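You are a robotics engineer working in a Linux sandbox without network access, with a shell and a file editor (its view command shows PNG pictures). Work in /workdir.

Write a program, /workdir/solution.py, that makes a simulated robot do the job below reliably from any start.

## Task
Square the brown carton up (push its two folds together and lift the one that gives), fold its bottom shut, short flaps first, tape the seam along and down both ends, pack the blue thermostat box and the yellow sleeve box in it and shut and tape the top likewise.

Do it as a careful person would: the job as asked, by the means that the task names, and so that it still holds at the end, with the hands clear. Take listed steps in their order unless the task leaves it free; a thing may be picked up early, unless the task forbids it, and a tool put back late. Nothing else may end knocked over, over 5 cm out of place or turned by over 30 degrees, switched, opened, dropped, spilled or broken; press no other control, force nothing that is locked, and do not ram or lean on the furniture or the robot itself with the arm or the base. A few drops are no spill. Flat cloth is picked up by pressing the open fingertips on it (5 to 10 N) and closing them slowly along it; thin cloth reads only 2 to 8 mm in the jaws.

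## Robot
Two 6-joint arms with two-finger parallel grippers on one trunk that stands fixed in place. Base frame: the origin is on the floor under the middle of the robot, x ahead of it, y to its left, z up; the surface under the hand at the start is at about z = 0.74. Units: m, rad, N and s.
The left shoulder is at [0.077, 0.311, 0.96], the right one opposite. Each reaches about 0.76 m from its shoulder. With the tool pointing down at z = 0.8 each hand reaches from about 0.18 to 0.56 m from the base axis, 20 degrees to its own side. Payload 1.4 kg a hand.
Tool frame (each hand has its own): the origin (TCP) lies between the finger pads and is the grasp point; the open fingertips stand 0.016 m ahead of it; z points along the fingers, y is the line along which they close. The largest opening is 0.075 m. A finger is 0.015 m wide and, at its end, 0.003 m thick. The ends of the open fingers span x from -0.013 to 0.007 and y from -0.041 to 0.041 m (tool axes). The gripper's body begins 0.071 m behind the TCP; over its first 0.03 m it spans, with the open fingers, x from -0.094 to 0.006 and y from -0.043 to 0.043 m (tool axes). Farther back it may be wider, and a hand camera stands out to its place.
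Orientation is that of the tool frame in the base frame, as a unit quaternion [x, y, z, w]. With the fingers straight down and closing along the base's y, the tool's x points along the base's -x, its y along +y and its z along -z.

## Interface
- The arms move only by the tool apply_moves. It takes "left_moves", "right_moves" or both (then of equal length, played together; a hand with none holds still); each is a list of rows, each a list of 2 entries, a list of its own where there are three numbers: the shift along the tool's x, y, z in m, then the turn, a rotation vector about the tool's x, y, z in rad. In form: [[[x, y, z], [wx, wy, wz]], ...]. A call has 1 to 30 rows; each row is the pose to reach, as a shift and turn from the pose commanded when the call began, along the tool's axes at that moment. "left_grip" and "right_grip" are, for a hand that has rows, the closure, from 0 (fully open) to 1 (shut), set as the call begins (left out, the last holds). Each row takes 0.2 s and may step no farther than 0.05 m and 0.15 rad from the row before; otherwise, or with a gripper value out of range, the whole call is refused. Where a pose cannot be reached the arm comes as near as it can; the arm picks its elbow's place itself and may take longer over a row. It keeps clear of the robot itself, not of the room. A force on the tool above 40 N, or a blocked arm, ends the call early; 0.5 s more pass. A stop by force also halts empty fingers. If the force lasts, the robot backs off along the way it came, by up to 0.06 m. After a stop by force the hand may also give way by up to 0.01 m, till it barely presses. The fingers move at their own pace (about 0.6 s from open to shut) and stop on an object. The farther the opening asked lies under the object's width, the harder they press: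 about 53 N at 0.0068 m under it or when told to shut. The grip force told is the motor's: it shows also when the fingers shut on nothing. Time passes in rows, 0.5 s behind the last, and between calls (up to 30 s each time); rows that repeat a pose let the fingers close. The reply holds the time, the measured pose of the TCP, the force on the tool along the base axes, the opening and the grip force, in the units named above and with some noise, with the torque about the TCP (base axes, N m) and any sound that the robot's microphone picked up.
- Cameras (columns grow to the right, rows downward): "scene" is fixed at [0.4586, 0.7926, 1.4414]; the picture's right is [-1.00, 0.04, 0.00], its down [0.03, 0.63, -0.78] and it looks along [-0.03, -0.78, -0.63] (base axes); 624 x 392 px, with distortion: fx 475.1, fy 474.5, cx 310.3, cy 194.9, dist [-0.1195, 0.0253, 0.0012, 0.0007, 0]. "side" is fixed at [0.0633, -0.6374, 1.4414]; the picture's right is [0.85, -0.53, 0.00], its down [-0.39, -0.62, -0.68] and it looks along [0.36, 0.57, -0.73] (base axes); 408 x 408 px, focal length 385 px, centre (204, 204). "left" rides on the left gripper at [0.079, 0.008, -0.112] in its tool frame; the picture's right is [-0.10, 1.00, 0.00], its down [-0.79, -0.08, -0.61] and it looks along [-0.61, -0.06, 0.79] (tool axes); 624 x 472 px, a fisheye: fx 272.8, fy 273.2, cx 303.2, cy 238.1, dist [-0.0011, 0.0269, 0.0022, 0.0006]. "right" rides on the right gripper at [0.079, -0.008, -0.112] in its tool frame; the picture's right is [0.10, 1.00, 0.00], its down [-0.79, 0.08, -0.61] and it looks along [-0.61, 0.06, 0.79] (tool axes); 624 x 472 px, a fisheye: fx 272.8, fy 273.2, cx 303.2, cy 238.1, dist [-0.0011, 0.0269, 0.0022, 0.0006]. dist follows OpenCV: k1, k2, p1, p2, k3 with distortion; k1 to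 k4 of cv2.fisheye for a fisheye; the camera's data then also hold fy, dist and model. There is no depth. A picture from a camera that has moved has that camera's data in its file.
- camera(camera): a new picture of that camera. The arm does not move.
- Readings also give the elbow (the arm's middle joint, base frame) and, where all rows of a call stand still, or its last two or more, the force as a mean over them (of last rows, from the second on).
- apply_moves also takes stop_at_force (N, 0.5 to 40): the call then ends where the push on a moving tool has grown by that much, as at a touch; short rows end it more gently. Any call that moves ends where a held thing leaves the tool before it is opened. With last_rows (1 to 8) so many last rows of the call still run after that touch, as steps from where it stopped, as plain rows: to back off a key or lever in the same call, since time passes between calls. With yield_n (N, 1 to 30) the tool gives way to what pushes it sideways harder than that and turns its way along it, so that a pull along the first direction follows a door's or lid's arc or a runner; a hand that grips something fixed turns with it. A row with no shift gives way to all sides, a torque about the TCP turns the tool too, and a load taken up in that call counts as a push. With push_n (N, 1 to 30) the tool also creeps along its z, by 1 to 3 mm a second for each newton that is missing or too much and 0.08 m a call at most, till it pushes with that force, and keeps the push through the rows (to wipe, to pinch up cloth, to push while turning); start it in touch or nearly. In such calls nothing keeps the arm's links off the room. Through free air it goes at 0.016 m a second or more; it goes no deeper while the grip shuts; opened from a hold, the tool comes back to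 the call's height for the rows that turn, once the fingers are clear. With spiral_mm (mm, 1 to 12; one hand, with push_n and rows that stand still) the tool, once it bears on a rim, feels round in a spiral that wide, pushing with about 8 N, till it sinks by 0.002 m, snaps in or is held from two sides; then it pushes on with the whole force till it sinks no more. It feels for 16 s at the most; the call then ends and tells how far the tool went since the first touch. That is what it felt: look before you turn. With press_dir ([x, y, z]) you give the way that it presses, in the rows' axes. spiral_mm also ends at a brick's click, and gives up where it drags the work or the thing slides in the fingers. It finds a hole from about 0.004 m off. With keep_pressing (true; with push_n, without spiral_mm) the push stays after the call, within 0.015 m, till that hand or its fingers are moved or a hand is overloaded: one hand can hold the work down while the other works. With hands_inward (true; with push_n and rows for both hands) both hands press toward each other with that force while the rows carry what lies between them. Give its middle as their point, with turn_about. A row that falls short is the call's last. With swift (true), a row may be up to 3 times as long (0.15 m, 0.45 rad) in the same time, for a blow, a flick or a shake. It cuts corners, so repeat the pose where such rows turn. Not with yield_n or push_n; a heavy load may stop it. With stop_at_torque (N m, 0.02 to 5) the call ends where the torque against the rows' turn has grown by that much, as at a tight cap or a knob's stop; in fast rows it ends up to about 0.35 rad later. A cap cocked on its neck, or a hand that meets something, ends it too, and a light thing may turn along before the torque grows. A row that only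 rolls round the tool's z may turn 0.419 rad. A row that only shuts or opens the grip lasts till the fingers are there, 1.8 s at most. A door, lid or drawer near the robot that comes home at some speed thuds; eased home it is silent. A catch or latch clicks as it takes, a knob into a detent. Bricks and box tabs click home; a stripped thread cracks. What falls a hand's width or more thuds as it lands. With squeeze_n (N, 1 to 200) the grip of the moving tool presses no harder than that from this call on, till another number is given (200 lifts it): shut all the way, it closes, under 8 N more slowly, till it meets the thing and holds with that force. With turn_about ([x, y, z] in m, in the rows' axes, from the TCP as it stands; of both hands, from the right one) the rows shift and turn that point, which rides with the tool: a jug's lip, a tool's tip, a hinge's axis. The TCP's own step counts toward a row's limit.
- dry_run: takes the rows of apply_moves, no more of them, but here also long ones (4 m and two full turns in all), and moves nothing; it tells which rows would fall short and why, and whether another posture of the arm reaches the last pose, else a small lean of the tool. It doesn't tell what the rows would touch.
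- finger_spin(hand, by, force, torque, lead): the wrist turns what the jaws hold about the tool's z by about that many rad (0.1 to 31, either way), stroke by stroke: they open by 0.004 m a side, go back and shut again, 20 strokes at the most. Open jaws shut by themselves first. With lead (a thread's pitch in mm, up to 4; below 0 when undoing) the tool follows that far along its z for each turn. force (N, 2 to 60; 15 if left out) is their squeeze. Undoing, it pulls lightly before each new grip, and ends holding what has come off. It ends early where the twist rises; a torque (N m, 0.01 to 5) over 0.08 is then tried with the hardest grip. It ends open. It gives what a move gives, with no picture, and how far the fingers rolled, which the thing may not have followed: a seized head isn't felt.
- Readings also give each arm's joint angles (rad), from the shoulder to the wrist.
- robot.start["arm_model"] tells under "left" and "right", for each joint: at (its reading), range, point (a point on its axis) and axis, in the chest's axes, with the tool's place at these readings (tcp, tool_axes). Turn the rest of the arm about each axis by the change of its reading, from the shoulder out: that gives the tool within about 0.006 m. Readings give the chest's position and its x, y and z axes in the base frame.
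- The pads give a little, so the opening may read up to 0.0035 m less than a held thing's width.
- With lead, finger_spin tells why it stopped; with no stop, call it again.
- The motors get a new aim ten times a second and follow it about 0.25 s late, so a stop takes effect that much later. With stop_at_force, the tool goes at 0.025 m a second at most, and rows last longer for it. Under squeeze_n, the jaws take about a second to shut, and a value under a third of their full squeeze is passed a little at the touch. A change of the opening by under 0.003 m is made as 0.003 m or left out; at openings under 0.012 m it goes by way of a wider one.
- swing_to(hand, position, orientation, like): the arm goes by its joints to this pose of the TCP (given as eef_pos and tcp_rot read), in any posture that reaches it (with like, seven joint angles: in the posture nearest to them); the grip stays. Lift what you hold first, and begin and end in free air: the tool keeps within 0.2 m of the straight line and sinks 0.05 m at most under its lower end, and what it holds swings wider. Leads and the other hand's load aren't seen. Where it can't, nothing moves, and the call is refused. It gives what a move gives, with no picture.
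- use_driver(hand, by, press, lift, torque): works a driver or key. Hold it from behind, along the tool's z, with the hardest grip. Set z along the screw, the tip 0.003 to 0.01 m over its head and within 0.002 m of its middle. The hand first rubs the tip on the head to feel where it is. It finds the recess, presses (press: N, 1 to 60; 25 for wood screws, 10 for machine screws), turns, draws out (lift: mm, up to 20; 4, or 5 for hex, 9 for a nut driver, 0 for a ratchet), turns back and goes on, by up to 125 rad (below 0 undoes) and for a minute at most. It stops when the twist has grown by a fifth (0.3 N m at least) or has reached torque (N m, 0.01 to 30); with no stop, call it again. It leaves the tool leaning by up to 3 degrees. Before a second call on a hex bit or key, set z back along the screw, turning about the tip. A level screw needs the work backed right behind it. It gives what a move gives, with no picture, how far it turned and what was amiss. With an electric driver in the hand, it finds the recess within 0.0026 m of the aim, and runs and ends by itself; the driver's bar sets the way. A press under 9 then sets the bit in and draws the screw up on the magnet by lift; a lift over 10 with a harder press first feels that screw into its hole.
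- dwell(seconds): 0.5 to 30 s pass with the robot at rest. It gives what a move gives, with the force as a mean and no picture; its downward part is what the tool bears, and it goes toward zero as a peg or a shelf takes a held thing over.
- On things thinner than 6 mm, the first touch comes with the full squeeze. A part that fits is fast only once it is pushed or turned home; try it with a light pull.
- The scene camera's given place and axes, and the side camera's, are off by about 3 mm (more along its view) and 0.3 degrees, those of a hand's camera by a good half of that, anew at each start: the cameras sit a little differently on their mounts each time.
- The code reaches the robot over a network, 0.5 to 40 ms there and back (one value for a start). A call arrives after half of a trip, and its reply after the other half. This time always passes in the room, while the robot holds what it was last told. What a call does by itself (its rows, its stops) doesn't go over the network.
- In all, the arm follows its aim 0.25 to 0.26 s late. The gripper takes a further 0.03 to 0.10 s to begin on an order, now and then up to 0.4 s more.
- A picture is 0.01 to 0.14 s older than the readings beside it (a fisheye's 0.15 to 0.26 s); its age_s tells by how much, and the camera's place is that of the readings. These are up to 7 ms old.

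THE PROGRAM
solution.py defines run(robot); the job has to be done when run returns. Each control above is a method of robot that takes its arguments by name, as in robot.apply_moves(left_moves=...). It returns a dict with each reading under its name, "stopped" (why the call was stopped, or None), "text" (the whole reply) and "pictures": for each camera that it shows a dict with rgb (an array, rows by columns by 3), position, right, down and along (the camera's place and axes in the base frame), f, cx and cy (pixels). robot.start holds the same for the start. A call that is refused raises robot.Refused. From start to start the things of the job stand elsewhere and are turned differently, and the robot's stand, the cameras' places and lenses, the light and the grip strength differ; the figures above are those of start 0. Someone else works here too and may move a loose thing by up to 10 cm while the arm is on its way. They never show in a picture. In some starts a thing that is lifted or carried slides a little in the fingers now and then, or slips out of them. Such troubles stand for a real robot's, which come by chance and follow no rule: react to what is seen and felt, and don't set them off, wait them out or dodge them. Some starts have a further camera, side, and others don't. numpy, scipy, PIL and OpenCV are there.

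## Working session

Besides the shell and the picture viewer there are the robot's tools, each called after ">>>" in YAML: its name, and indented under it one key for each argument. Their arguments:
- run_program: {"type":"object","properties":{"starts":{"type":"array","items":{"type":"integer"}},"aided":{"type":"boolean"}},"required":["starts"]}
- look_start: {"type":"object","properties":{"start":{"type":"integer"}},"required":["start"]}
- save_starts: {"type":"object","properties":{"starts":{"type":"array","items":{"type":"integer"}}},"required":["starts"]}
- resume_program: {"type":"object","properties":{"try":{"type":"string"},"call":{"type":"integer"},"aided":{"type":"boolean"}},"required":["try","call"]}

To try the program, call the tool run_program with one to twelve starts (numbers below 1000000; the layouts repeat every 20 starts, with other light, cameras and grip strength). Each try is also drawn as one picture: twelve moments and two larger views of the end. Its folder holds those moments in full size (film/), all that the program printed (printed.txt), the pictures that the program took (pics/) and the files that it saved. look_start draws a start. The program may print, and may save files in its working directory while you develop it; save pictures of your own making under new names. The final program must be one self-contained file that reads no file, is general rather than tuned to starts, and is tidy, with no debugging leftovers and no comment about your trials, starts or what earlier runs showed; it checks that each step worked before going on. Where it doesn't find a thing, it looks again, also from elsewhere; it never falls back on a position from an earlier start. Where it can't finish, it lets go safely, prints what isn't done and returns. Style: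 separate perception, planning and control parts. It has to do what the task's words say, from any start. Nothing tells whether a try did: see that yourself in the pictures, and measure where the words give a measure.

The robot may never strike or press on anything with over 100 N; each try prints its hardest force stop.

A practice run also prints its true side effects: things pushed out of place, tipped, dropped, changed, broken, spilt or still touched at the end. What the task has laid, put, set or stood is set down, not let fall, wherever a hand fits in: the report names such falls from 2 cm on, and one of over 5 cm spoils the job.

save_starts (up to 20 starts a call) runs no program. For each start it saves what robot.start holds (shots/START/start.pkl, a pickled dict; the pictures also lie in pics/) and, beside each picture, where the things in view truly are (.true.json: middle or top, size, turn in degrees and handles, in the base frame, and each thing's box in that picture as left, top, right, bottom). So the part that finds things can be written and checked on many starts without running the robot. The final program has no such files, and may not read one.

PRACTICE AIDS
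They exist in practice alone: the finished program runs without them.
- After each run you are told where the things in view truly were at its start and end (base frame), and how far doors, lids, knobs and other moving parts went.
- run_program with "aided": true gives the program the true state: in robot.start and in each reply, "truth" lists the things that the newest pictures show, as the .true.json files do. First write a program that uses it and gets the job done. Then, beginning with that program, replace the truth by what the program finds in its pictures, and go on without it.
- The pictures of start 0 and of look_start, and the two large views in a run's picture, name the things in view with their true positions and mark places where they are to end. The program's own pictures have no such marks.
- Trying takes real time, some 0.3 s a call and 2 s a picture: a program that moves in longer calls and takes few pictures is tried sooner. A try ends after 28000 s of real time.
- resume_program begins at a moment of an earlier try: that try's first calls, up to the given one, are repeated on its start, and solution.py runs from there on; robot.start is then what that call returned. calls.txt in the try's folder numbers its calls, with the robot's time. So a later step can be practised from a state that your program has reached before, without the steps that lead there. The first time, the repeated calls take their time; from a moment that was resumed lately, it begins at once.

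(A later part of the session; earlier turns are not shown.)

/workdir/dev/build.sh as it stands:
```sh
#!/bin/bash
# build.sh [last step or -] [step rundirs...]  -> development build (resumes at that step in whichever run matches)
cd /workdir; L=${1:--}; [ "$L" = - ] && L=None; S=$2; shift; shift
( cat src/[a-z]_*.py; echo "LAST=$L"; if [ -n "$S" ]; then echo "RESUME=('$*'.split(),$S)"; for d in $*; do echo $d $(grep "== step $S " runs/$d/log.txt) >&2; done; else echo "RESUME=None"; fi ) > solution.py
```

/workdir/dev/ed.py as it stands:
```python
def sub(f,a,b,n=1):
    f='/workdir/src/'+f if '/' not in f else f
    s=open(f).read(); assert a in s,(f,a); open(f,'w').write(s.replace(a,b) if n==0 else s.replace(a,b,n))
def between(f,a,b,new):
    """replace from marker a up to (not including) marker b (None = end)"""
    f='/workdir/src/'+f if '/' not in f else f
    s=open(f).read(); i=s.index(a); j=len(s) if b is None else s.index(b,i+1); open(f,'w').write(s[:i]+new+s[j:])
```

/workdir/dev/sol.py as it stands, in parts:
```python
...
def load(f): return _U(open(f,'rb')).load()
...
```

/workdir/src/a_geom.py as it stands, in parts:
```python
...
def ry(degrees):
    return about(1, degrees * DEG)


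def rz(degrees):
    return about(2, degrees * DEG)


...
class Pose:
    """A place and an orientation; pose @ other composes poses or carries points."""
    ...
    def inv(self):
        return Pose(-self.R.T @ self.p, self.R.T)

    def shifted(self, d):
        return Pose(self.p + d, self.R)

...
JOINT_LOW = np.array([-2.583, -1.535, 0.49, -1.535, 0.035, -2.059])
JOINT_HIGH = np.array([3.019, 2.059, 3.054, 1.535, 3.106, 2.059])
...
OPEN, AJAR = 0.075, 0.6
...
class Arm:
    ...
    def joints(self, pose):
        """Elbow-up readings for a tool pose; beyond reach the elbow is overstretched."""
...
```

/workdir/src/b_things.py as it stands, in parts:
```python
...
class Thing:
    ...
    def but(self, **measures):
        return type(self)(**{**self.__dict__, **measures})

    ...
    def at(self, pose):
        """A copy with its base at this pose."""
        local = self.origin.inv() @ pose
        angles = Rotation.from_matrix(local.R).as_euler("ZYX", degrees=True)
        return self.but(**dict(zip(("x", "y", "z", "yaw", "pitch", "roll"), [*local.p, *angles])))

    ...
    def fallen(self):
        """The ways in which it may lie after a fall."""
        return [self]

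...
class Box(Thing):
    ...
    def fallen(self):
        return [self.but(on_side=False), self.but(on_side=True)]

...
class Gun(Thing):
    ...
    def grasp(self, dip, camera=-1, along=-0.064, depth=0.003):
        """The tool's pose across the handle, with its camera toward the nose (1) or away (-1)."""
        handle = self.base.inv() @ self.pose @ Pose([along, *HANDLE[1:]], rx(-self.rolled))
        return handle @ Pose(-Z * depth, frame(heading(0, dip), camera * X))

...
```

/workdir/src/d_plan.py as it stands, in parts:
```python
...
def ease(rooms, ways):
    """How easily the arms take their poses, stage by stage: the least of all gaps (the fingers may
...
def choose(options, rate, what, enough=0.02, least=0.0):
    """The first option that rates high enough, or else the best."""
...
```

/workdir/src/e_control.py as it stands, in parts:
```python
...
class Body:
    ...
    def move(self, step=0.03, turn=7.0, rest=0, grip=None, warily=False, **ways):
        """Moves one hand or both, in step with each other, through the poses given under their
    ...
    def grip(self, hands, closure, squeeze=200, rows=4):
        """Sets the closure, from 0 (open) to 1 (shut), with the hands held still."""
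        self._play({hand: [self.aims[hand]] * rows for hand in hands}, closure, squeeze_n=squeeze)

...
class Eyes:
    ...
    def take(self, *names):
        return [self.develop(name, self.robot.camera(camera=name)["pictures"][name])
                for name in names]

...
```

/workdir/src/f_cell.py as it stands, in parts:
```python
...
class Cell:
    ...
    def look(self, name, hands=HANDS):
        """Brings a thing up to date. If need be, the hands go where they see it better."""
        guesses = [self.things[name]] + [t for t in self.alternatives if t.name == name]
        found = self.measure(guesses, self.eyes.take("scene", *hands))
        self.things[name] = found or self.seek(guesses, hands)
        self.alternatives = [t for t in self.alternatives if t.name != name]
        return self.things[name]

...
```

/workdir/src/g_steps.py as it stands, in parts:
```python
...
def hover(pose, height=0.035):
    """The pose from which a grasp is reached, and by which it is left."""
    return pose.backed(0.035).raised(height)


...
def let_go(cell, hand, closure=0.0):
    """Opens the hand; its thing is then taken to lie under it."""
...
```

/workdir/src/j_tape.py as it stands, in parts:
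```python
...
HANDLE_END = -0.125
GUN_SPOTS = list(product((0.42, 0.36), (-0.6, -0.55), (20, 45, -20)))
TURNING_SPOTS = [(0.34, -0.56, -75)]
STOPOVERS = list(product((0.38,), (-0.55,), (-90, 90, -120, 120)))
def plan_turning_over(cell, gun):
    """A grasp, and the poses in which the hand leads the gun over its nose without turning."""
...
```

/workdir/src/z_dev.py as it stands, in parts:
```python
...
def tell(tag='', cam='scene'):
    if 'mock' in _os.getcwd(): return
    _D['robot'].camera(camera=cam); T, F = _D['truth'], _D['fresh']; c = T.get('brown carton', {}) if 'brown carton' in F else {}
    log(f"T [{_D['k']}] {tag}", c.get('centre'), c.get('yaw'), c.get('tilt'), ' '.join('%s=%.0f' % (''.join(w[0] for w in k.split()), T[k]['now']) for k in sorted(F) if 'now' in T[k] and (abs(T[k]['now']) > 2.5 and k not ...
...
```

```bash
cd /workdir && cat src/d_plan.py && cat dev/sp
```

```text
# ---------------------------------------------------------------------------------------------
# Planning
# ---------------------------------------------------------------------------------------------

WANTED_GAP = 0.025
MAST_ZONE = MAST.grown(0.018)
HAND_SPHERES = len(hand_spheres(0))


class Room:
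    """What one arm has to keep clear of: the table, the robot, blocks and the other arm, which is
    given as its room and its joint angles."""

    def __init__(self, arm, tool_spheres, blocks, other=None):
        self.arm, self.tool_spheres, self.blocks, self.other = arm, tool_spheres, blocks, other

    def true_and_reckoned(self, q):
        """The arm's spheres as it truly stands with what it holds, and as the robot reckons them."""
        return (self.arm.spheres(q, self.tool_spheres),
                IDEAL[self.arm.hand].spheres(q, self.tool_spheres[:HAND_SPHERES]))

    def gap(self, q, table=TABLE):
        """The least distance to anything, for arrays of joint angles."""
        true, reckoned = own = self.true_and_reckoned(q)
        gaps = [(true[0][..., 2] - true[1]).min(axis=-1) - table]
        for (centres, radii), blocks in ((true, self.blocks + [SHELF]), (reckoned, [SHELF, MAST_ZONE])):
            gaps += [(block.distance(centres) - radii).min(axis=-1) for block in blocks]
        centres, radii = reckoned[0][..., -HAND_SPHERES:, :], reckoned[1][-HAND_SPHERES:]
        gaps += [(block.distance(centres) - radii).min(axis=-1) for block in SHOULDERS]
        if self.other:
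            gaps.append(gap_between(own, self.other[0].true_and_reckoned(self.other[1])))
        return np.min(gaps, axis=0)

    def gap_to(self, q, other, other_q):
        return gap_between(self.true_and_reckoned(q), other.true_and_reckoned(other_q))


def gap_between(one_arm, other_arm):
    gaps = []
    for (a, a_radii), (b, b_radii) in zip(one_arm, other_arm):
        squares = ((a ** 2).sum(axis=-1)[..., None] + (b ** 2).sum(axis=-1)[..., None, :]
                   - 2 * a @ np.swapaxes(b, -1, -2))
        apart = np.sqrt(np.maximum(squares, 0)) - a_radii[:, None] - b_radii
        gaps.append(apart.min(axis=(-1, -2)))
    return np.minimum(*gaps)


def ease(rooms, ways):
    """How easily the arms take their poses, stage by stage: the least of all gaps (the fingers may
    touch the table) and of the joints' margins, counted as gaps."""
    q = {hand: np.array([rooms[hand].arm.joints(pose) for pose in way]) for hand, way in ways.items()}
    margin = min(rooms[hand].arm.margin(q[hand]).min() for hand in ways)
    worst = min(np.interp(margin, (-1, -0.12, 0.05, 1), (-0.03, 0, 0.005, 0.1)),
                *[rooms[hand].gap(q[hand], TABLE - 0.025).min() for hand in ways])
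    if len(ways) == 2:
        worst = min(worst, rooms["left"].gap_to(q["left"], rooms["right"], q["right"]).min())
    return worst


def choose(options, rate, what, enough=0.02, least=0.0):
    """The first option that rates high enough, or else the best."""
    best, best_rating = None, least
    for option in options:
        rating = rate(option)
        if rating > best_rating:
            best, best_rating = option, rating
        if rating >= enough:
            break
    if best is None:
        raise Trouble(f"the arms have no room to {what}")
    log("choose", what, best if isinstance(best, tuple) and np.isscalar(best[0]) else "", round(best_rating, 3)) #dev
    return best


def sample_routes(knots, count):
    """Evenly spread joint angles (routes, count, 6) along routes (routes, knots, 6)."""
    legs = np.abs(np.diff(knots, axis=1)).max(axis=-1) + 1e-6
    marks = np.cumsum(legs, axis=1) - legs
    along = np.linspace(0, 1, count)[None] * legs.sum(axis=1)[:, None]
    shares = np.clip((along[:, :, None] - marks[:, None]) / legs[:, None], 0, 1)
    return knots[:, :1] + shares @ np.diff(knots, axis=1)


def find_route(room, start, goal):
    """Joint-space knots from start to goal that keep clear, as short as a random search finds."""
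    rng = np.random.default_rng(0)
    ends = [(q, room.gap(q) - 0.003) for q in (start, goal)]

    def slack(knots, count):
        q = sample_routes(knots, count)
        needed = WANTED_GAP
        for end, gap in ends:
            needed = np.minimum(needed, gap + 0.03 * np.abs(q - end).max(axis=-1))
        return (room.gap(q) - needed).min(axis=1)

    best = np.array([start, goal])
    best_slack = slack(best[None], 60)[0]
    for vias, spread in ((1, 0.2), (1, 0.45), (2, 0.3), (2, 0.55), (3, 0.4), (3, 0.7), (3, 0.15)):
        if best_slack >= 0:
            return best
        middle = sample_routes(best[None], vias + 2)[0]
        knots = middle + spread * rng.normal(size=(200, vias + 2, 6)) * [0.7, 0.7, 0.7, 1, 1, 1]
        knots = np.clip(knots, JOINT_LOW + 0.15, JOINT_HIGH - 0.15)
        knots[:, 0], knots[:, -1] = start, goal
        knots = knots[np.argsort(np.linalg.norm(np.diff(knots, axis=1), axis=-1).sum(axis=1))]
        rough = slack(knots, 14)
        for k in np.argsort(-np.minimum(rough, 0), kind="stable")[:25]:
            fine = slack(knots[k:k + 1], 80)[0]
            if fine > best_slack:
                best, best_slack = knots[k], fine
            if best_slack >= 0:
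                break
    if best_slack < -0.012:
        raise Trouble(f"there is no clear way for the {room.arm.hand} arm")
    return best


def viewpoints(room, mount, target, near=0.2, far=0.42, steepness=35, gap=0.045):
    """Clear postures in which the hand's camera has the target in view, above its fingers.
    Returns their joint angles and the camera's places."""
    low, high = [-1.2, -0.6, 0.7, -1.2, 0.35, -1.85], [1.3, 1.5, 2.4, 1.35, 2.8, 1.85]
    q = np.random.default_rng(0).uniform(low, high, (70000, 6))
    tcp, tool = room.arm.links(q)[3]
    places = tcp + tool @ mount.p
    distance = np.linalg.norm(target - places, axis=1)
    sight = np.einsum("nij,ni->nj", tool @ mount.R, unit(target - places))
    good = ((distance > near) & (distance < far) & (sight[:, 2] > 0.8)
            & (places[:, 2] - target[2] > distance * sin(steepness))
            & (np.abs(sight[:, 0]) < 0.4) & (np.abs(sight[:, 1] + 0.3) < 0.17))
    q, places = q[good], places[good]
    clear = (room.gap(q) > gap) & np.isinf(cast(target, places - target, [SHELF]))
    if not clear.any():
        raise Trouble(f"the {room.arm.hand} hand finds no place to look from")
    return q[clear], places[clear]


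def spread_out(postures, start, count):
    """Some postures that differ much from each other, each followed by the nearest."""
    chosen = [postures[np.argmin(np.linalg.norm(postures - start, axis=1))]]
    while len(chosen) < count:
        apart = np.linalg.norm(postures[:, None] - chosen, axis=-1).min(axis=1)
        chosen.append(postures[np.argmax(apart)])
    tour = [start]
    while chosen:
        tour.append(chosen.pop(np.argmin(np.linalg.norm(chosen - tour[-1], axis=1))))
    return tour[1:]
#!/bin/bash
rm -f /workdir/v/a.png; ( echo "exec(open('/workdir/dev/sol.py').read())"; cat ) > /tmp/s2.py; OMP_NUM_THREADS=1 python3 /tmp/s2.py "$@"
```

```bash
cd /workdir && python3 - <<'E'
exec(open('dev/ed.py').read())
between('j_tape.py','def plan_turning_over','def fetch_gun','''def plan_turning_over(cell, gun):
    """A grasp, and the poses that lift the gun, tip it past the vertical and lower it again."""
    def way(grasp, carry):
        stages = ((0, 0, 0), (0, 0.14, 0), (0, 0.265, 0), (carry, 0.265, 64), (carry, 0.235, 64),
                  (carry + 0.07, 0.19, 64), (carry + 0.08, 0.1, 64), (carry + 0.08, 0.002, 64))
        return [gun.base @ Pose(grasp.p + [x, 0, z], ry(turn) @ grasp.R) for x, z, turn in stages]

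    rooms = cell.rooms("tape gun", opening=OPEN)
    grasps = [gun.grasp(dip, camera, HANDLE_END, 0) for dip in (58, 50, 43) for camera in (-1, 1)]
    options = [(grasp, way(grasp, carry)) for grasp in grasps for carry in (0.1, 0.05)]
    return choose(options, lambda o: ease(rooms, {"right": o[1]}), "turn the tape gun over")


def turn_gun_over(cell):
    """Takes a gun that lies upside down by the end of its handle, so lightly that it swivels
    between the fingertips."""
    body, way = cell.body, take(cell, "right", "tape gun", lambda g: plan_turning_over(cell, g))
    body.grip(["right"], 1, 18)
    for k in range(1, 8): body.move(step=0.012, turn=4, rest=2, right=way[k:k + 1]); tell('flip', 'right'); t = _D['truth']['red tape gun']; log(t['centre'], t['handles'], t['tilt']) #dev
    gun = cell.held["right"].but(rolled=180 - cell.held["right"].rolled)
    place = Pose(way[-1].p, cell.taken_from["right"].R @ rz(180))
    place = place @ Pose(-gun.grasp(90, 1, HANDLE_END).p)
    cell.held["right"] = gun.at(way[-1].inv() @ place)
    cell.alternatives += let_go(cell, "right").fallen()
    body.move(step=0.02, rest=2, right=[hover(way[-1])])
    cell.look("tape gun", ("right",))


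''')
E
cat dev/ed.py; grep -n "def frame" -A8 src/a_geom.py; dev/build.sh 6 4 084_start20; dev/sp <<'E'
cell=load('/workdir/runs/084_start20/step4.pkl')[0]
g=cell.things['tape gun']
import itertools
log=lambda *a: print(*a, end=' ')
for x,y,yaw in itertools.product((0.34,0.40),(-0.5,-0.56),(-75,-100,-125,60,85,110)):
    print(x,y,yaw,end=' ')
    try:
        gr,way=plan_turning_over(cell,g.but(x=x,y=y,yaw=yaw)); print(way[0].p, way[-1].p, gr.R[:,2], gr.R[:,0])
    except Trouble as t: print('no')
E
```

```text
def sub(f,a,b,n=1):
    f='/workdir/src/'+f if '/' not in f else f
    s=open(f).read(); assert a in s,(f,a); open(f,'w').write(s.replace(a,b) if n==0 else s.replace(a,b,n))
def between(f,a,b,new):
    """replace from marker a up to (not including) marker b (None = end)"""
    f='/workdir/src/'+f if '/' not in f else f
    s=open(f).read(); i=s.index(a); j=len(s) if b is None else s.index(b,i+1); open(f,'w').write(s[:i]+new+s[j:])
80:def frame(z, x):
81-    """The rotation with this z axis whose x axis is nearest to the one given."""
82-    z = unit(z)
83-    x = unit(np.asarray(x, float) - z * (z @ x))
84-    return np.column_stack([x, np.cross(z, x), z])
85-
86-
87-def heading(azimuth, dip=0.0):
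88-    return np.array([cos(azimuth) * cos(dip), sin(azimuth) * cos(dip), -sin(dip)])
0.34 -0.5 -75 no
0.34 -0.5 -100 no
0.34 -0.5 -125 no
0.34 -0.5 60 no
0.34 -0.5 85 no
0.34 -0.5 110 no
0.34 -0.56 -75 no
0.34 -0.56 -100 no
0.34 -0.56 -125 no
0.34 -0.56 60 no
0.34 -0.56 85 no
0.34 -0.56 110 no
0.4 -0.5 -75 no
0.4 -0.5 -100 no
0.4 -0.5 -125 no
0.4 -0.5 60 no
0.4 -0.5 85 no
0.4 -0.5 110 no
0.4 -0.56 -75 no
0.4 -0.56 -100 no
0.4 -0.56 -125 no
0.4 -0.56 60 no
0.4 -0.56 85 no
0.4 -0.56 110 no084_start20 == step 4 slide_into_place at call 55 t=106 real=102
```

```bash
cd /workdir && python3 - <<'E'
exec(open('dev/ed.py').read())
between('j_tape.py','def plan_turning_over','def fetch_gun','''def plan_turning_over(cell, gun):
    """A grasp, and the poses that lift the gun, roll it by half a turn and lower it again."""
    def way(grasp, roll):
        up = [gun.base @ grasp.shifted([x, 0, z])
              for x, z in ((0, 0), (0, 0.1), (0.005, 0.18), (0.06, 0.235), (0.06, 0.26))]
        half_turn = [up[-1] @ Pose(R=rz(roll * share)) for share in (0.25, 0.5, 0.75)]
        return up + half_turn + [pose @ Pose(R=rz(roll)) for pose in up[::-1]]

    rooms = cell.rooms("tape gun", opening=OPEN)
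    grasps = [gun.grasp(62, camera, HANDLE_END, 0) for camera in (-1, 1)]
    options = [(grasp, way(grasp, roll)) for grasp in grasps for roll in (180, -180)]
    return choose(options, lambda o: ease(rooms, {"right": o[1]}), "turn the tape gun over")


def turn_gun_over(cell):
    """Takes a gun that lies upside down by the end of its handle, so lightly that it swivels
    between the fingertips and hangs along them."""
    body, way = cell.body, take(cell, "right", "tape gun", lambda g: plan_turning_over(cell, g))
    body.grip(["right"], 1, 18)
    for k in range(1, 13): body.move(step=0.012, rest=2, right=way[k:k + 1]); tell('flip', 'right'); t = _D['truth']['red tape gun']; log(t['centre'], t['handles'], t['tilt']) #dev
    gun = cell.held["right"].but(rolled=180 - cell.held["right"].rolled)
    place = Pose(way[-1].p, cell.taken_from["right"].R) @ Pose(-gun.grasp(90, 1, HANDLE_END).p)
    cell.held["right"] = gun.at(way[-1].inv() @ place)
    cell.alternatives += let_go(cell, "right").fallen()
    body.move(step=0.02, rest=2, right=[hover(way[-1])])
    cell.look("tape gun", ("right",))


''')
E
dev/build.sh 6 4 084_start20; dev/sp <<'E'
cell=load('/workdir/runs/084_start20/step4.pkl')[0]
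g=cell.things['tape gun']
import itertools
log=lambda *a: print(*a[-1:], end=' ')
print(JOINT_LOW,JOINT_HIGH)
for x,y in itertools.product((0.34,0.40,0.46),(-0.5,-0.56)):
  for yaw in range(-180,180,15):
    try:
        gr,way=plan_turning_over(cell,g.but(x=x,y=y,yaw=yaw)); print(x,y,yaw,way[0].p, cell.body.arms['right'].joints(way[4]), cell.body.arms['right'].joints(way[-1]))
    except Trouble as t: pass
E
```

```text
[-2.583 -1.535  0.49  -1.535  0.035 -2.059] [3.019 2.059 3.054 1.535 3.106 2.059]
0.004 0.34 -0.5 -105 [ 0.356 -0.375  0.769] [-0.315  0.139  1.474  1.496  2.069  1.535] [ 0.117  0.683  2.026  0.626  2.033 -1.123]
0.003 0.34 -0.5 -90 [ 0.323 -0.375  0.769] [-0.348 -0.004  1.631  1.329  2.037  1.205] [ 0.159  0.521  2.354  0.349  2.063 -1.367]
0.003 0.34 -0.5 -75 [ 0.291 -0.384  0.769] [-0.412 -0.124  1.753  1.185  1.955  0.86 ] [ 0.145  0.372  2.671  0.036  2.066 -1.679]
0.003 0.34 -0.5 0 [ 0.215 -0.517  0.769] [-0.888 -0.046  1.682  1.176  1.204 -0.802] [-1.394  0.402  2.607  0.04   1.096  1.794]
0.019 0.34 -0.5 15 [ 0.224 -0.549  0.769] [-0.922  0.087  1.537  1.315  1.127 -1.114] [-1.388  0.552  2.288  0.344  1.09   1.505]
0.004 0.34 -0.5 30 [ 0.24  -0.577  0.769] [-0.93   0.236  1.356  1.483  1.092 -1.414] [-1.337  0.714  1.956  0.622  1.11   1.269]
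0.008 0.34 -0.56 -105 [ 0.356 -0.435  0.769] [-0.488  0.205  1.396  1.415  2.055  1.339] [-0.066  0.66   2.065  0.517  2.06  -1.326]
0.014 0.34 -0.56 -90 [ 0.323 -0.435  0.769] [-0.533  0.07   1.56   1.24   1.996  1.006] [-0.068  0.496  2.405  0.202  2.068 -1.624]
0.008 0.34 -0.56 0 [ 0.215 -0.577  0.769] [-1.003  0.153  1.467  1.237  1.17  -0.921] [-1.431  0.525  2.345  0.197  1.093  1.753]
0.007 0.34 -0.56 15 [ 0.224 -0.609  0.769] [-1.024  0.302  1.274  1.412  1.109 -1.226] [-1.42   0.69   2.001  0.508  1.091  1.47 ]
0.004 0.4 -0.5 -90 [ 0.383 -0.375  0.769] [-0.055  0.189  1.58   1.338  2.069 -1.609] [-0.109  0.5    2.113  0.467  2.066  1.471]
0.004 0.4 -0.5 -75 [ 0.351 -0.384  0.769] [-0.335  0.095  1.535  1.214  1.978  0.939] [ 0.112  0.488  2.423  0.148  2.064 -1.716]
0.012 0.4 -0.5 15 [ 0.284 -0.549  0.769] [-0.783  0.224  1.381  1.27   1.159 -0.965] [-1.191  0.571  2.248  0.259  1.091  1.729]
0.004 0.4 -0.5 30 [ 0.3   -0.577  0.769] [-0.8    0.381  1.165  1.461  1.104 -1.268] [-1.176  0.743  1.892  0.573  1.092  1.449]
0.001 0.4 -0.56 -105 [ 0.416 -0.435  0.769] [-0.415  0.454  1.059  1.541  2.063  1.422] [-0.055  0.812  1.75   0.683  2.059 -1.314]
0.014 0.4 -0.56 -90 [ 0.383 -0.435  0.769] [-0.448  0.292  1.291  1.324  2.017  1.097] [-0.055  0.628  2.129  0.351  2.069 -1.609]
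0.0 0.4 -0.56 0 [ 0.275 -0.577  0.769] [-0.864  0.281  1.314  1.207  1.212 -0.777] [-1.228  0.543  2.315  0.105  1.118  1.979]
0.007 0.4 -0.56 15 [ 0.284 -0.609  0.769] [-0.892  0.435  1.092  1.397  1.133 -1.082] [-1.253  0.708  1.963  0.438  1.089  1.659]
0.001 0.46 -0.5 -90 [ 0.443 -0.375  0.769] [-0.244  0.493  1.     1.513  2.053  1.32 ] [ 0.11   0.797  1.779  0.619  2.067 -1.422]
0.005 0.46 -0.5 -75 [ 0.411 -0.384  0.769] [-0.282  0.333  1.24   1.292  1.993  0.995] [ 0.092  0.616  2.156  0.276  2.062 -1.739]
0.002 0.46 -0.5 15 [ 0.344 -0.549  0.769] [-0.674  0.401  1.148  1.28   1.189 -0.851] [-1.02   0.619  2.152  0.217  1.11   1.92 ]
0.0 0.46 -0.5 30 [ 0.36  -0.577  0.769] [-0.696  0.586  0.856  1.512  1.12  -1.153] [-1.033  0.798  1.776  0.557  1.088  1.61 ]
0.002 0.46 -0.56 -90 [ 0.443 -0.435  0.769] [-0.385  0.566  0.889  1.48   2.03   1.165] [-0.046  0.776  1.823  0.513  2.069 -1.599]
0.001 0.46 -0.56 -75 [ 0.411 -0.444  0.769] [-0.429  0.407  1.141  1.258  1.95   0.843] [-0.094  0.603  2.187  0.162  2.036 -1.945]
0.001 0.46 -0.56 15 [ 0.344 -0.609  0.769] [-0.783  0.635  0.78   1.458  1.159 -0.965] [-1.102  0.751  1.874  0.403  1.099  1.828]084_start20 == step 4 slide_into_place at call 55 t=106 real=102
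```

```bash
cd /workdir && python3 - <<'E'
exec(open('dev/ed.py').read())
sub('j_tape.py','TURNING_SPOTS = [(0.34, -0.56, -75)]','TURNING_SPOTS = [(0.35, -0.51, 13), (0.37, -0.56, -90)]')
E
dev/build.sh 6 3 084_start20
```

```text
084_start20 == step 3 clear_the_table at call 40 t=78 real=70
```

>>> resume_program:
  try: "084_start20"
  call: 40
  aided: true

```text
start 20: the program ran to its end; ended at 208 s after 101 calls; force stops 0; side effects: none; picture: runs/085_start20/film.png
truly, at the start (base frame, m): brown carton middle [0.388, -0.127, 0.742], turned -91.0 degrees; blue thermostat box middle [0.464, 0.097, 0.76], turned -64.0 degrees; brown carton inside top [0.344, -0.127, 0.818], turned -91.0 degrees; yellow sleeve box middle [0.576, 0.274, 0.76], turned 14.0 degrees; brown carton left wall middle [0.389, -0.097, 0.748], turned to 2.0 degrees (shut 90.0, open 0.0); brown carton left bottom flap middle [0.304, -0.096, 0.748], turned to 0.0 degrees (shut 90.0, open 0.0); brown carton front bottom flap middle [0.3, -0.126, 0.742], turned to 0.0 degrees (shut 90.0, open 0.0); brown carton back wall middle [0.387, -0.277, 0.751], turned to 178.0 degrees (shut 90.0, open 0.0); brown carton back bottom flap middle [0.298, -0.276, 0.751], turned to 0.0 degrees (shut 90.0, open 0.0); brown carton left top flap middle [0.474, -0.098, 0.748], turned to 0.0 degrees (shut 90.0, open 0.0); brown carton front top flap middle [0.477, -0.128, 0.742], turned to 0.0 degrees (shut 90.0, open 0.0); brown carton right wall middle [0.387, -0.308, 0.744], turned to 2.0 degrees (shut 90.0, open 0.0); brown carton right bottom flap middle [0.302, -0.306, 0.744], turned to -0.0 degrees (shut 90.0, open 0.0); brown carton back top flap middle [0.476,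 -0.278, 0.751], turned to 0.0 degrees (shut 90.0, open 0.0); leaflet middle [0.754, -0.216, 0.873], turned -107.0 degrees
truly, at the end (base frame, m): brown carton middle [0.388, -0.127, 0.742], turned -91.0 degrees; blue thermostat box middle [0.464, 0.097, 0.76], turned -64.0 degrees; brown carton inside top [0.344, -0.127, 0.818], turned -91.0 degrees; yellow sleeve box middle [0.576, 0.274, 0.76], turned 14.0 degrees; red tape gun middle [0.347, -0.482, 0.769], turned 13.0 degrees; brown carton right bottom flap middle [0.302, -0.306, 0.744], turned to -0.0 degrees (shut 90.0, open 0.0); brown carton back bottom flap middle [0.298, -0.276, 0.751], turned to 0.0 degrees (shut 90.0, open 0.0); brown carton right wall middle [0.387, -0.308, 0.744], turned to 2.0 degrees (shut 90.0, open 0.0); brown carton back wall middle [0.387, -0.277, 0.751], turned to 178.0 degrees (shut 90.0, open 0.0); brown carton right top flap middle [0.471, -0.308, 0.744], turned to -0.0 degrees (shut 90.0, open 0.0); brown carton back top flap middle [0.476, -0.278, 0.751], turned to 0.0 degrees (shut 90.0, open 0.0); brown carton front bottom flap middle [0.3, -0.126, 0.742], turned to 0.0 degrees (shut 90.0, open 0.0)
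truly, parts that move: brown carton left wall turns from 90 (shut) to 0 (open) degrees: 2 at the start, 2 to 2 on the way, 2 at the end; brown carton left bottom flap turns from 90 (shut) to 0 (open) degrees: 0 at the start, 0 to 0 on the way, 0 at the end; brown carton front bottom flap turns from 90 (shut) to 0 (open) degrees: 0 at the start, 0 to 0 on the way, 0 at the end; brown carton back wall turns from 90 (shut) to 0 (open) degrees: 178 at the start, 178 to 178 on the way, 178 at the end; brown carton back bottom flap turns from 90 (shut) to 0 (open) degrees: 0 at the start, 0 to 0 on the way, 0 at the end; brown carton left top flap turns from 90 (shut) to 0 (open) degrees: 0 at the start, 0 to 0 on the way, 0 at the end; brown carton front top flap turns from 90 (shut) to 0 (open) degrees: 0 at the start, 0 to 0 on the way, 0 at the end; brown carton right wall turns from 90 (shut) to 0 (open) degrees: 2 at the start, 2 to 2 on the way, 2 at the end
```

```bash
cd /workdir && N=100 dev/lg 085_start20 4-5 | grep -v '^T ' | cut -c1-160
```

```text
== step 4 slide_into_place at call 56 t=104 real=87
choose turn the tape gun over .02
 [57] t=106 r [.214 -.562 .834] e[-1 -2 -1] .4d F[0 -3 -0] w0.075
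# [59] fit4 tape g q=1.00 sc0/0 ri50/50 x=.350 y=-.509 yaw=14 sd2.9 err [-1 3 0] yaw .5 tilt 0 handle [-0 2 0]
choose turn the tape gun over .02
 [60] t=110 r [.233 -.557 .77] e[0 -1 1] .2d F[-1 -0 2] w0.075
 [61] t=112 r [.233 -.556 .769] e[0 -0 -0] .3d F[-1 1 2] w0.022
 [62] t=114 r [.233 -.556 .769] e[0 -0 -0] .1d F[-1 2 4] w0.022
 [63] t=116 r [.239 -.556 .868] e[-6 -2 -7] 2.3d F[0 -0 -5] w0.022
[.346, -.514, .824] [[.267, -.551, .861]] 23
 [65] t=119 r [.244 -.555 .949] e[-6 -3 -6] 2.0d F[0 -0 -5] w0.022
[.325, -.519, .866] [[.267, -.551, .934]] 46
 [67] t=121 r [.297 -.543 1.006] e[-6 -2 -6] 1.8d F[-2 3 -7] w0.022
[.344, -.516, .9] [[.313, -.541, .986]] 68
 [69] t=122 r [.297 -.541 1.032] e[-6 -2 -5] 1.9d F[-2 3 -7] w0.022
[.343, -.515, .925] [[.313, -.539, 1.012]] 68
 [71] t=125 r [.298 -.548 1.032] e[-6 -3 -5] 2.3d F[-2 5 -7] w0.022
[.355, -.519, .931] [[.314, -.55, 1.011]] 75
 [73] t=127 r [.294 -.549 1.029] e[-6 -2 -7] 2.7d F[2 -5 -3] w0.022
[.361, -.529, .932] [[.307, -.554, 1.005]] 94
 [75] t=130 r [.289 -.548 1.025] e[-7 -2 -11] 3.1d F[0 -2 -4] w0.022
[.358, -.541, .926] [[.297, -.552, .999]] 115
 [77] t=132 r [.286 -.543 1.025] e[-7 -0 -9] 3.5d F[1 -4 -1] w0.022
[.334, -.552, .914] [[.289, -.544, .998]] 117
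 [79] t=133 r [.285 -.541 1.001] e[-9 1 -8] 3.5d F[1 -3 -2] w0.022
[.331, -.55, .889] [[.287, -.542, .973]] 116
 [81] t=136 r [.242 -.552 .958] e[2 5 4] 2.2d F[1 -0 1] w0.022
[.318, -.552, .864] [[.252, -.551, .932]] 134
 [83] t=138 r [.235 -.555 .875] e[-0 3 1] 1.8d F[1 0 2] w0.022
[.34, -.549, .819] [[.252, -.552, .854]] 158
 [85] t=141 r [.237 -.555 .774] e[2 2 1] 1.0d F[-3 1 4] w0.022
[.352, -.547, .767] [[.257, -.552, .761]] 176
 [87] t=143 r [.236 -.556 .774] e[2 2 1] .9d F[-0 -0 1] w0.075
 [88] t=145 r [.216 -.558 .836] e[-1 1 1] .6d F[2 -1 -1] w0.075
# [90] fit5 tape g q=.83 sc0/0 ri45/54 x=.350 y=-.545 yaw=13 sd2.7 err [-1 1 2] yaw -1.1 tilt 174 handle [7 -32 11]
GUN [.351, -.546, .767] 14.0 174 True believed [.35, -.545, 12.939, 180]
== step 5 square_up at call 90 t=145 real=154
choose move the tape gun .015
choose move the tape gun .015
 [91] t=152 r [.275 -.543 .834] e[-1 1 -1] .6d F[-2 2 1] w0.075
# [93] fit6 tape g q=.85 sc0/0 ri51/60 x=.350 y=-.544 yaw=14 sd2.6 err [-1 2 2] yaw -.3 tilt 174 handle [7 -31 11]
choose move the tape gun .015
 [94] t=155 r [.282 -.545 .766] e[-2 -3 0] .6d F[-2 -1 5] w0.075
 [95] t=158 r [.281 -.542 .765] e[-2 -0 -2] .5d F[-2 2 1] w0.022
 [96] t=159 r [.283 -.543 .799] e[-10 3 -5] 2.4d F[-1 -0 -6] w0.022
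 [97] t=161 r [.286 -.508 .801] e[-8 3 -4] 2.5d F[3 -3 -6] w0.022
# [98] fit7 tape g q=.97 ri38/39 x=-.069 y=-.017 z=.038 yaw=181 pitch=-6 roll=180 sd1.6 err [-2 1 7] yaw .1 tilt 174 handle [6 -32 4]
 [99] t=163 r [.282 -.513 .774] e[-0 1 1] .6d F[-2 1 5] w0.022
 [100] t=164 r [.282 -.512 .773] e[7 -2 3] 1.6d F[-3 -2 10] w0.022
 [101] t=165 r [.276 -.51 .771] e[1 0 0] .5d F[-2 2 0] w0.075
 [102] t=167 r [.271 -.509 .837] e[0 2 -2] .5d F[2 -0 -2] w0.075
# [104] fit8 tape g q=.82 sc2/4 ri48/57 x=.354 y=-.513 yaw=14 sd2.5 err [-2 0 2] yaw -.4 tilt 174 handle [5 -32 11]
choose turn the tape gun over .023
 [105] t=170 r [.211 -.528 .834] e[-2 2 -0] .7d F[2 -4 -0] w0.075
# [107] fit9 tape g q=.93 sc0/0 ri38/41 x=.347 y=-.513 yaw=14 sd3.0 err [-9 0 2] yaw .1 tilt 174 handle [-1 -33 11]
choose turn the tape gun over .023
 [108] t=173 r [.221 -.526 .769] e[-1 1 -0] .3d F[-1 -1 3] w0.075
 [109] t=176 r [.222 -.527 .769] e[-0 0 -0] .1d F[-1 2 1] w0.022
 [110] t=177 r [.221 -.526 .769] e[-0 0 -0] .1d F[-1 -4 1] w0.022
 [111] t=180 r [.229 -.525 .871] e[-7 4 -5] 2.5d F[0 -0 -5] w0.022
[.352, -.513, .814] [[.262, -.518, .846]] 160
 [113] t=182 r [.234 -.526 .952] e[-6 1 -4] 2.3d F[-1 0 -5] w0.022
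[.33, -.522, .856] [[.258, -.522, .918]] 139
 [115] t=184 r [.288 -.512 1.007] e[-6 2 -5] 2.1d F[-3 3 -6] w0.022
[.346, -.518, .885] [[.3, -.511, .968]] 117
 [117] t=186 r [.287 -.512 1.032] e[-7 2 -5] 2.4d F[-2 3 -6] w0.022
[.335, -.519, .906] [[.296, -.511, .992]] 112
 [119] t=188 r [.286 -.518 1.032] e[-6 0 -4] 1.9d F[-1 4 -6] w0.022
[.325, -.509, .902] [[.296, -.51, .993]] 105
 [121] t=190 r [.283 -.522 1.029] e[-5 -3 -5] 2.5d F[1 -2 -3] w0.022
[.323, -.494, .902] [[.298, -.51, .993]] 86
 [123] t=193 r [.278 -.52 1.026] e[-6 -3 -8] 3.2d F[-0 -1 -4] w0.022
[.327, -.495, .901] [[.298, -.512, .99]] 73
 [125] t=195 r [.276 -.514 1.026] e[-6 -3 -8] 3.2d F[2 -4 -2] w0.022
[.316, -.489, .896] [[.293, -.512, .986]] 73
 [127] t=197 r [.285 -.514 1.012] e[3 -2 4] 1.7d F[-1 -2 3] w0.022
[.334, -.49, .887] [[.305, -.512, .975]] 69
 [129] t=199 r [.233 -.529 .956] e[5 -4 3] 2.4d F[-1 0 2] w0.022
```

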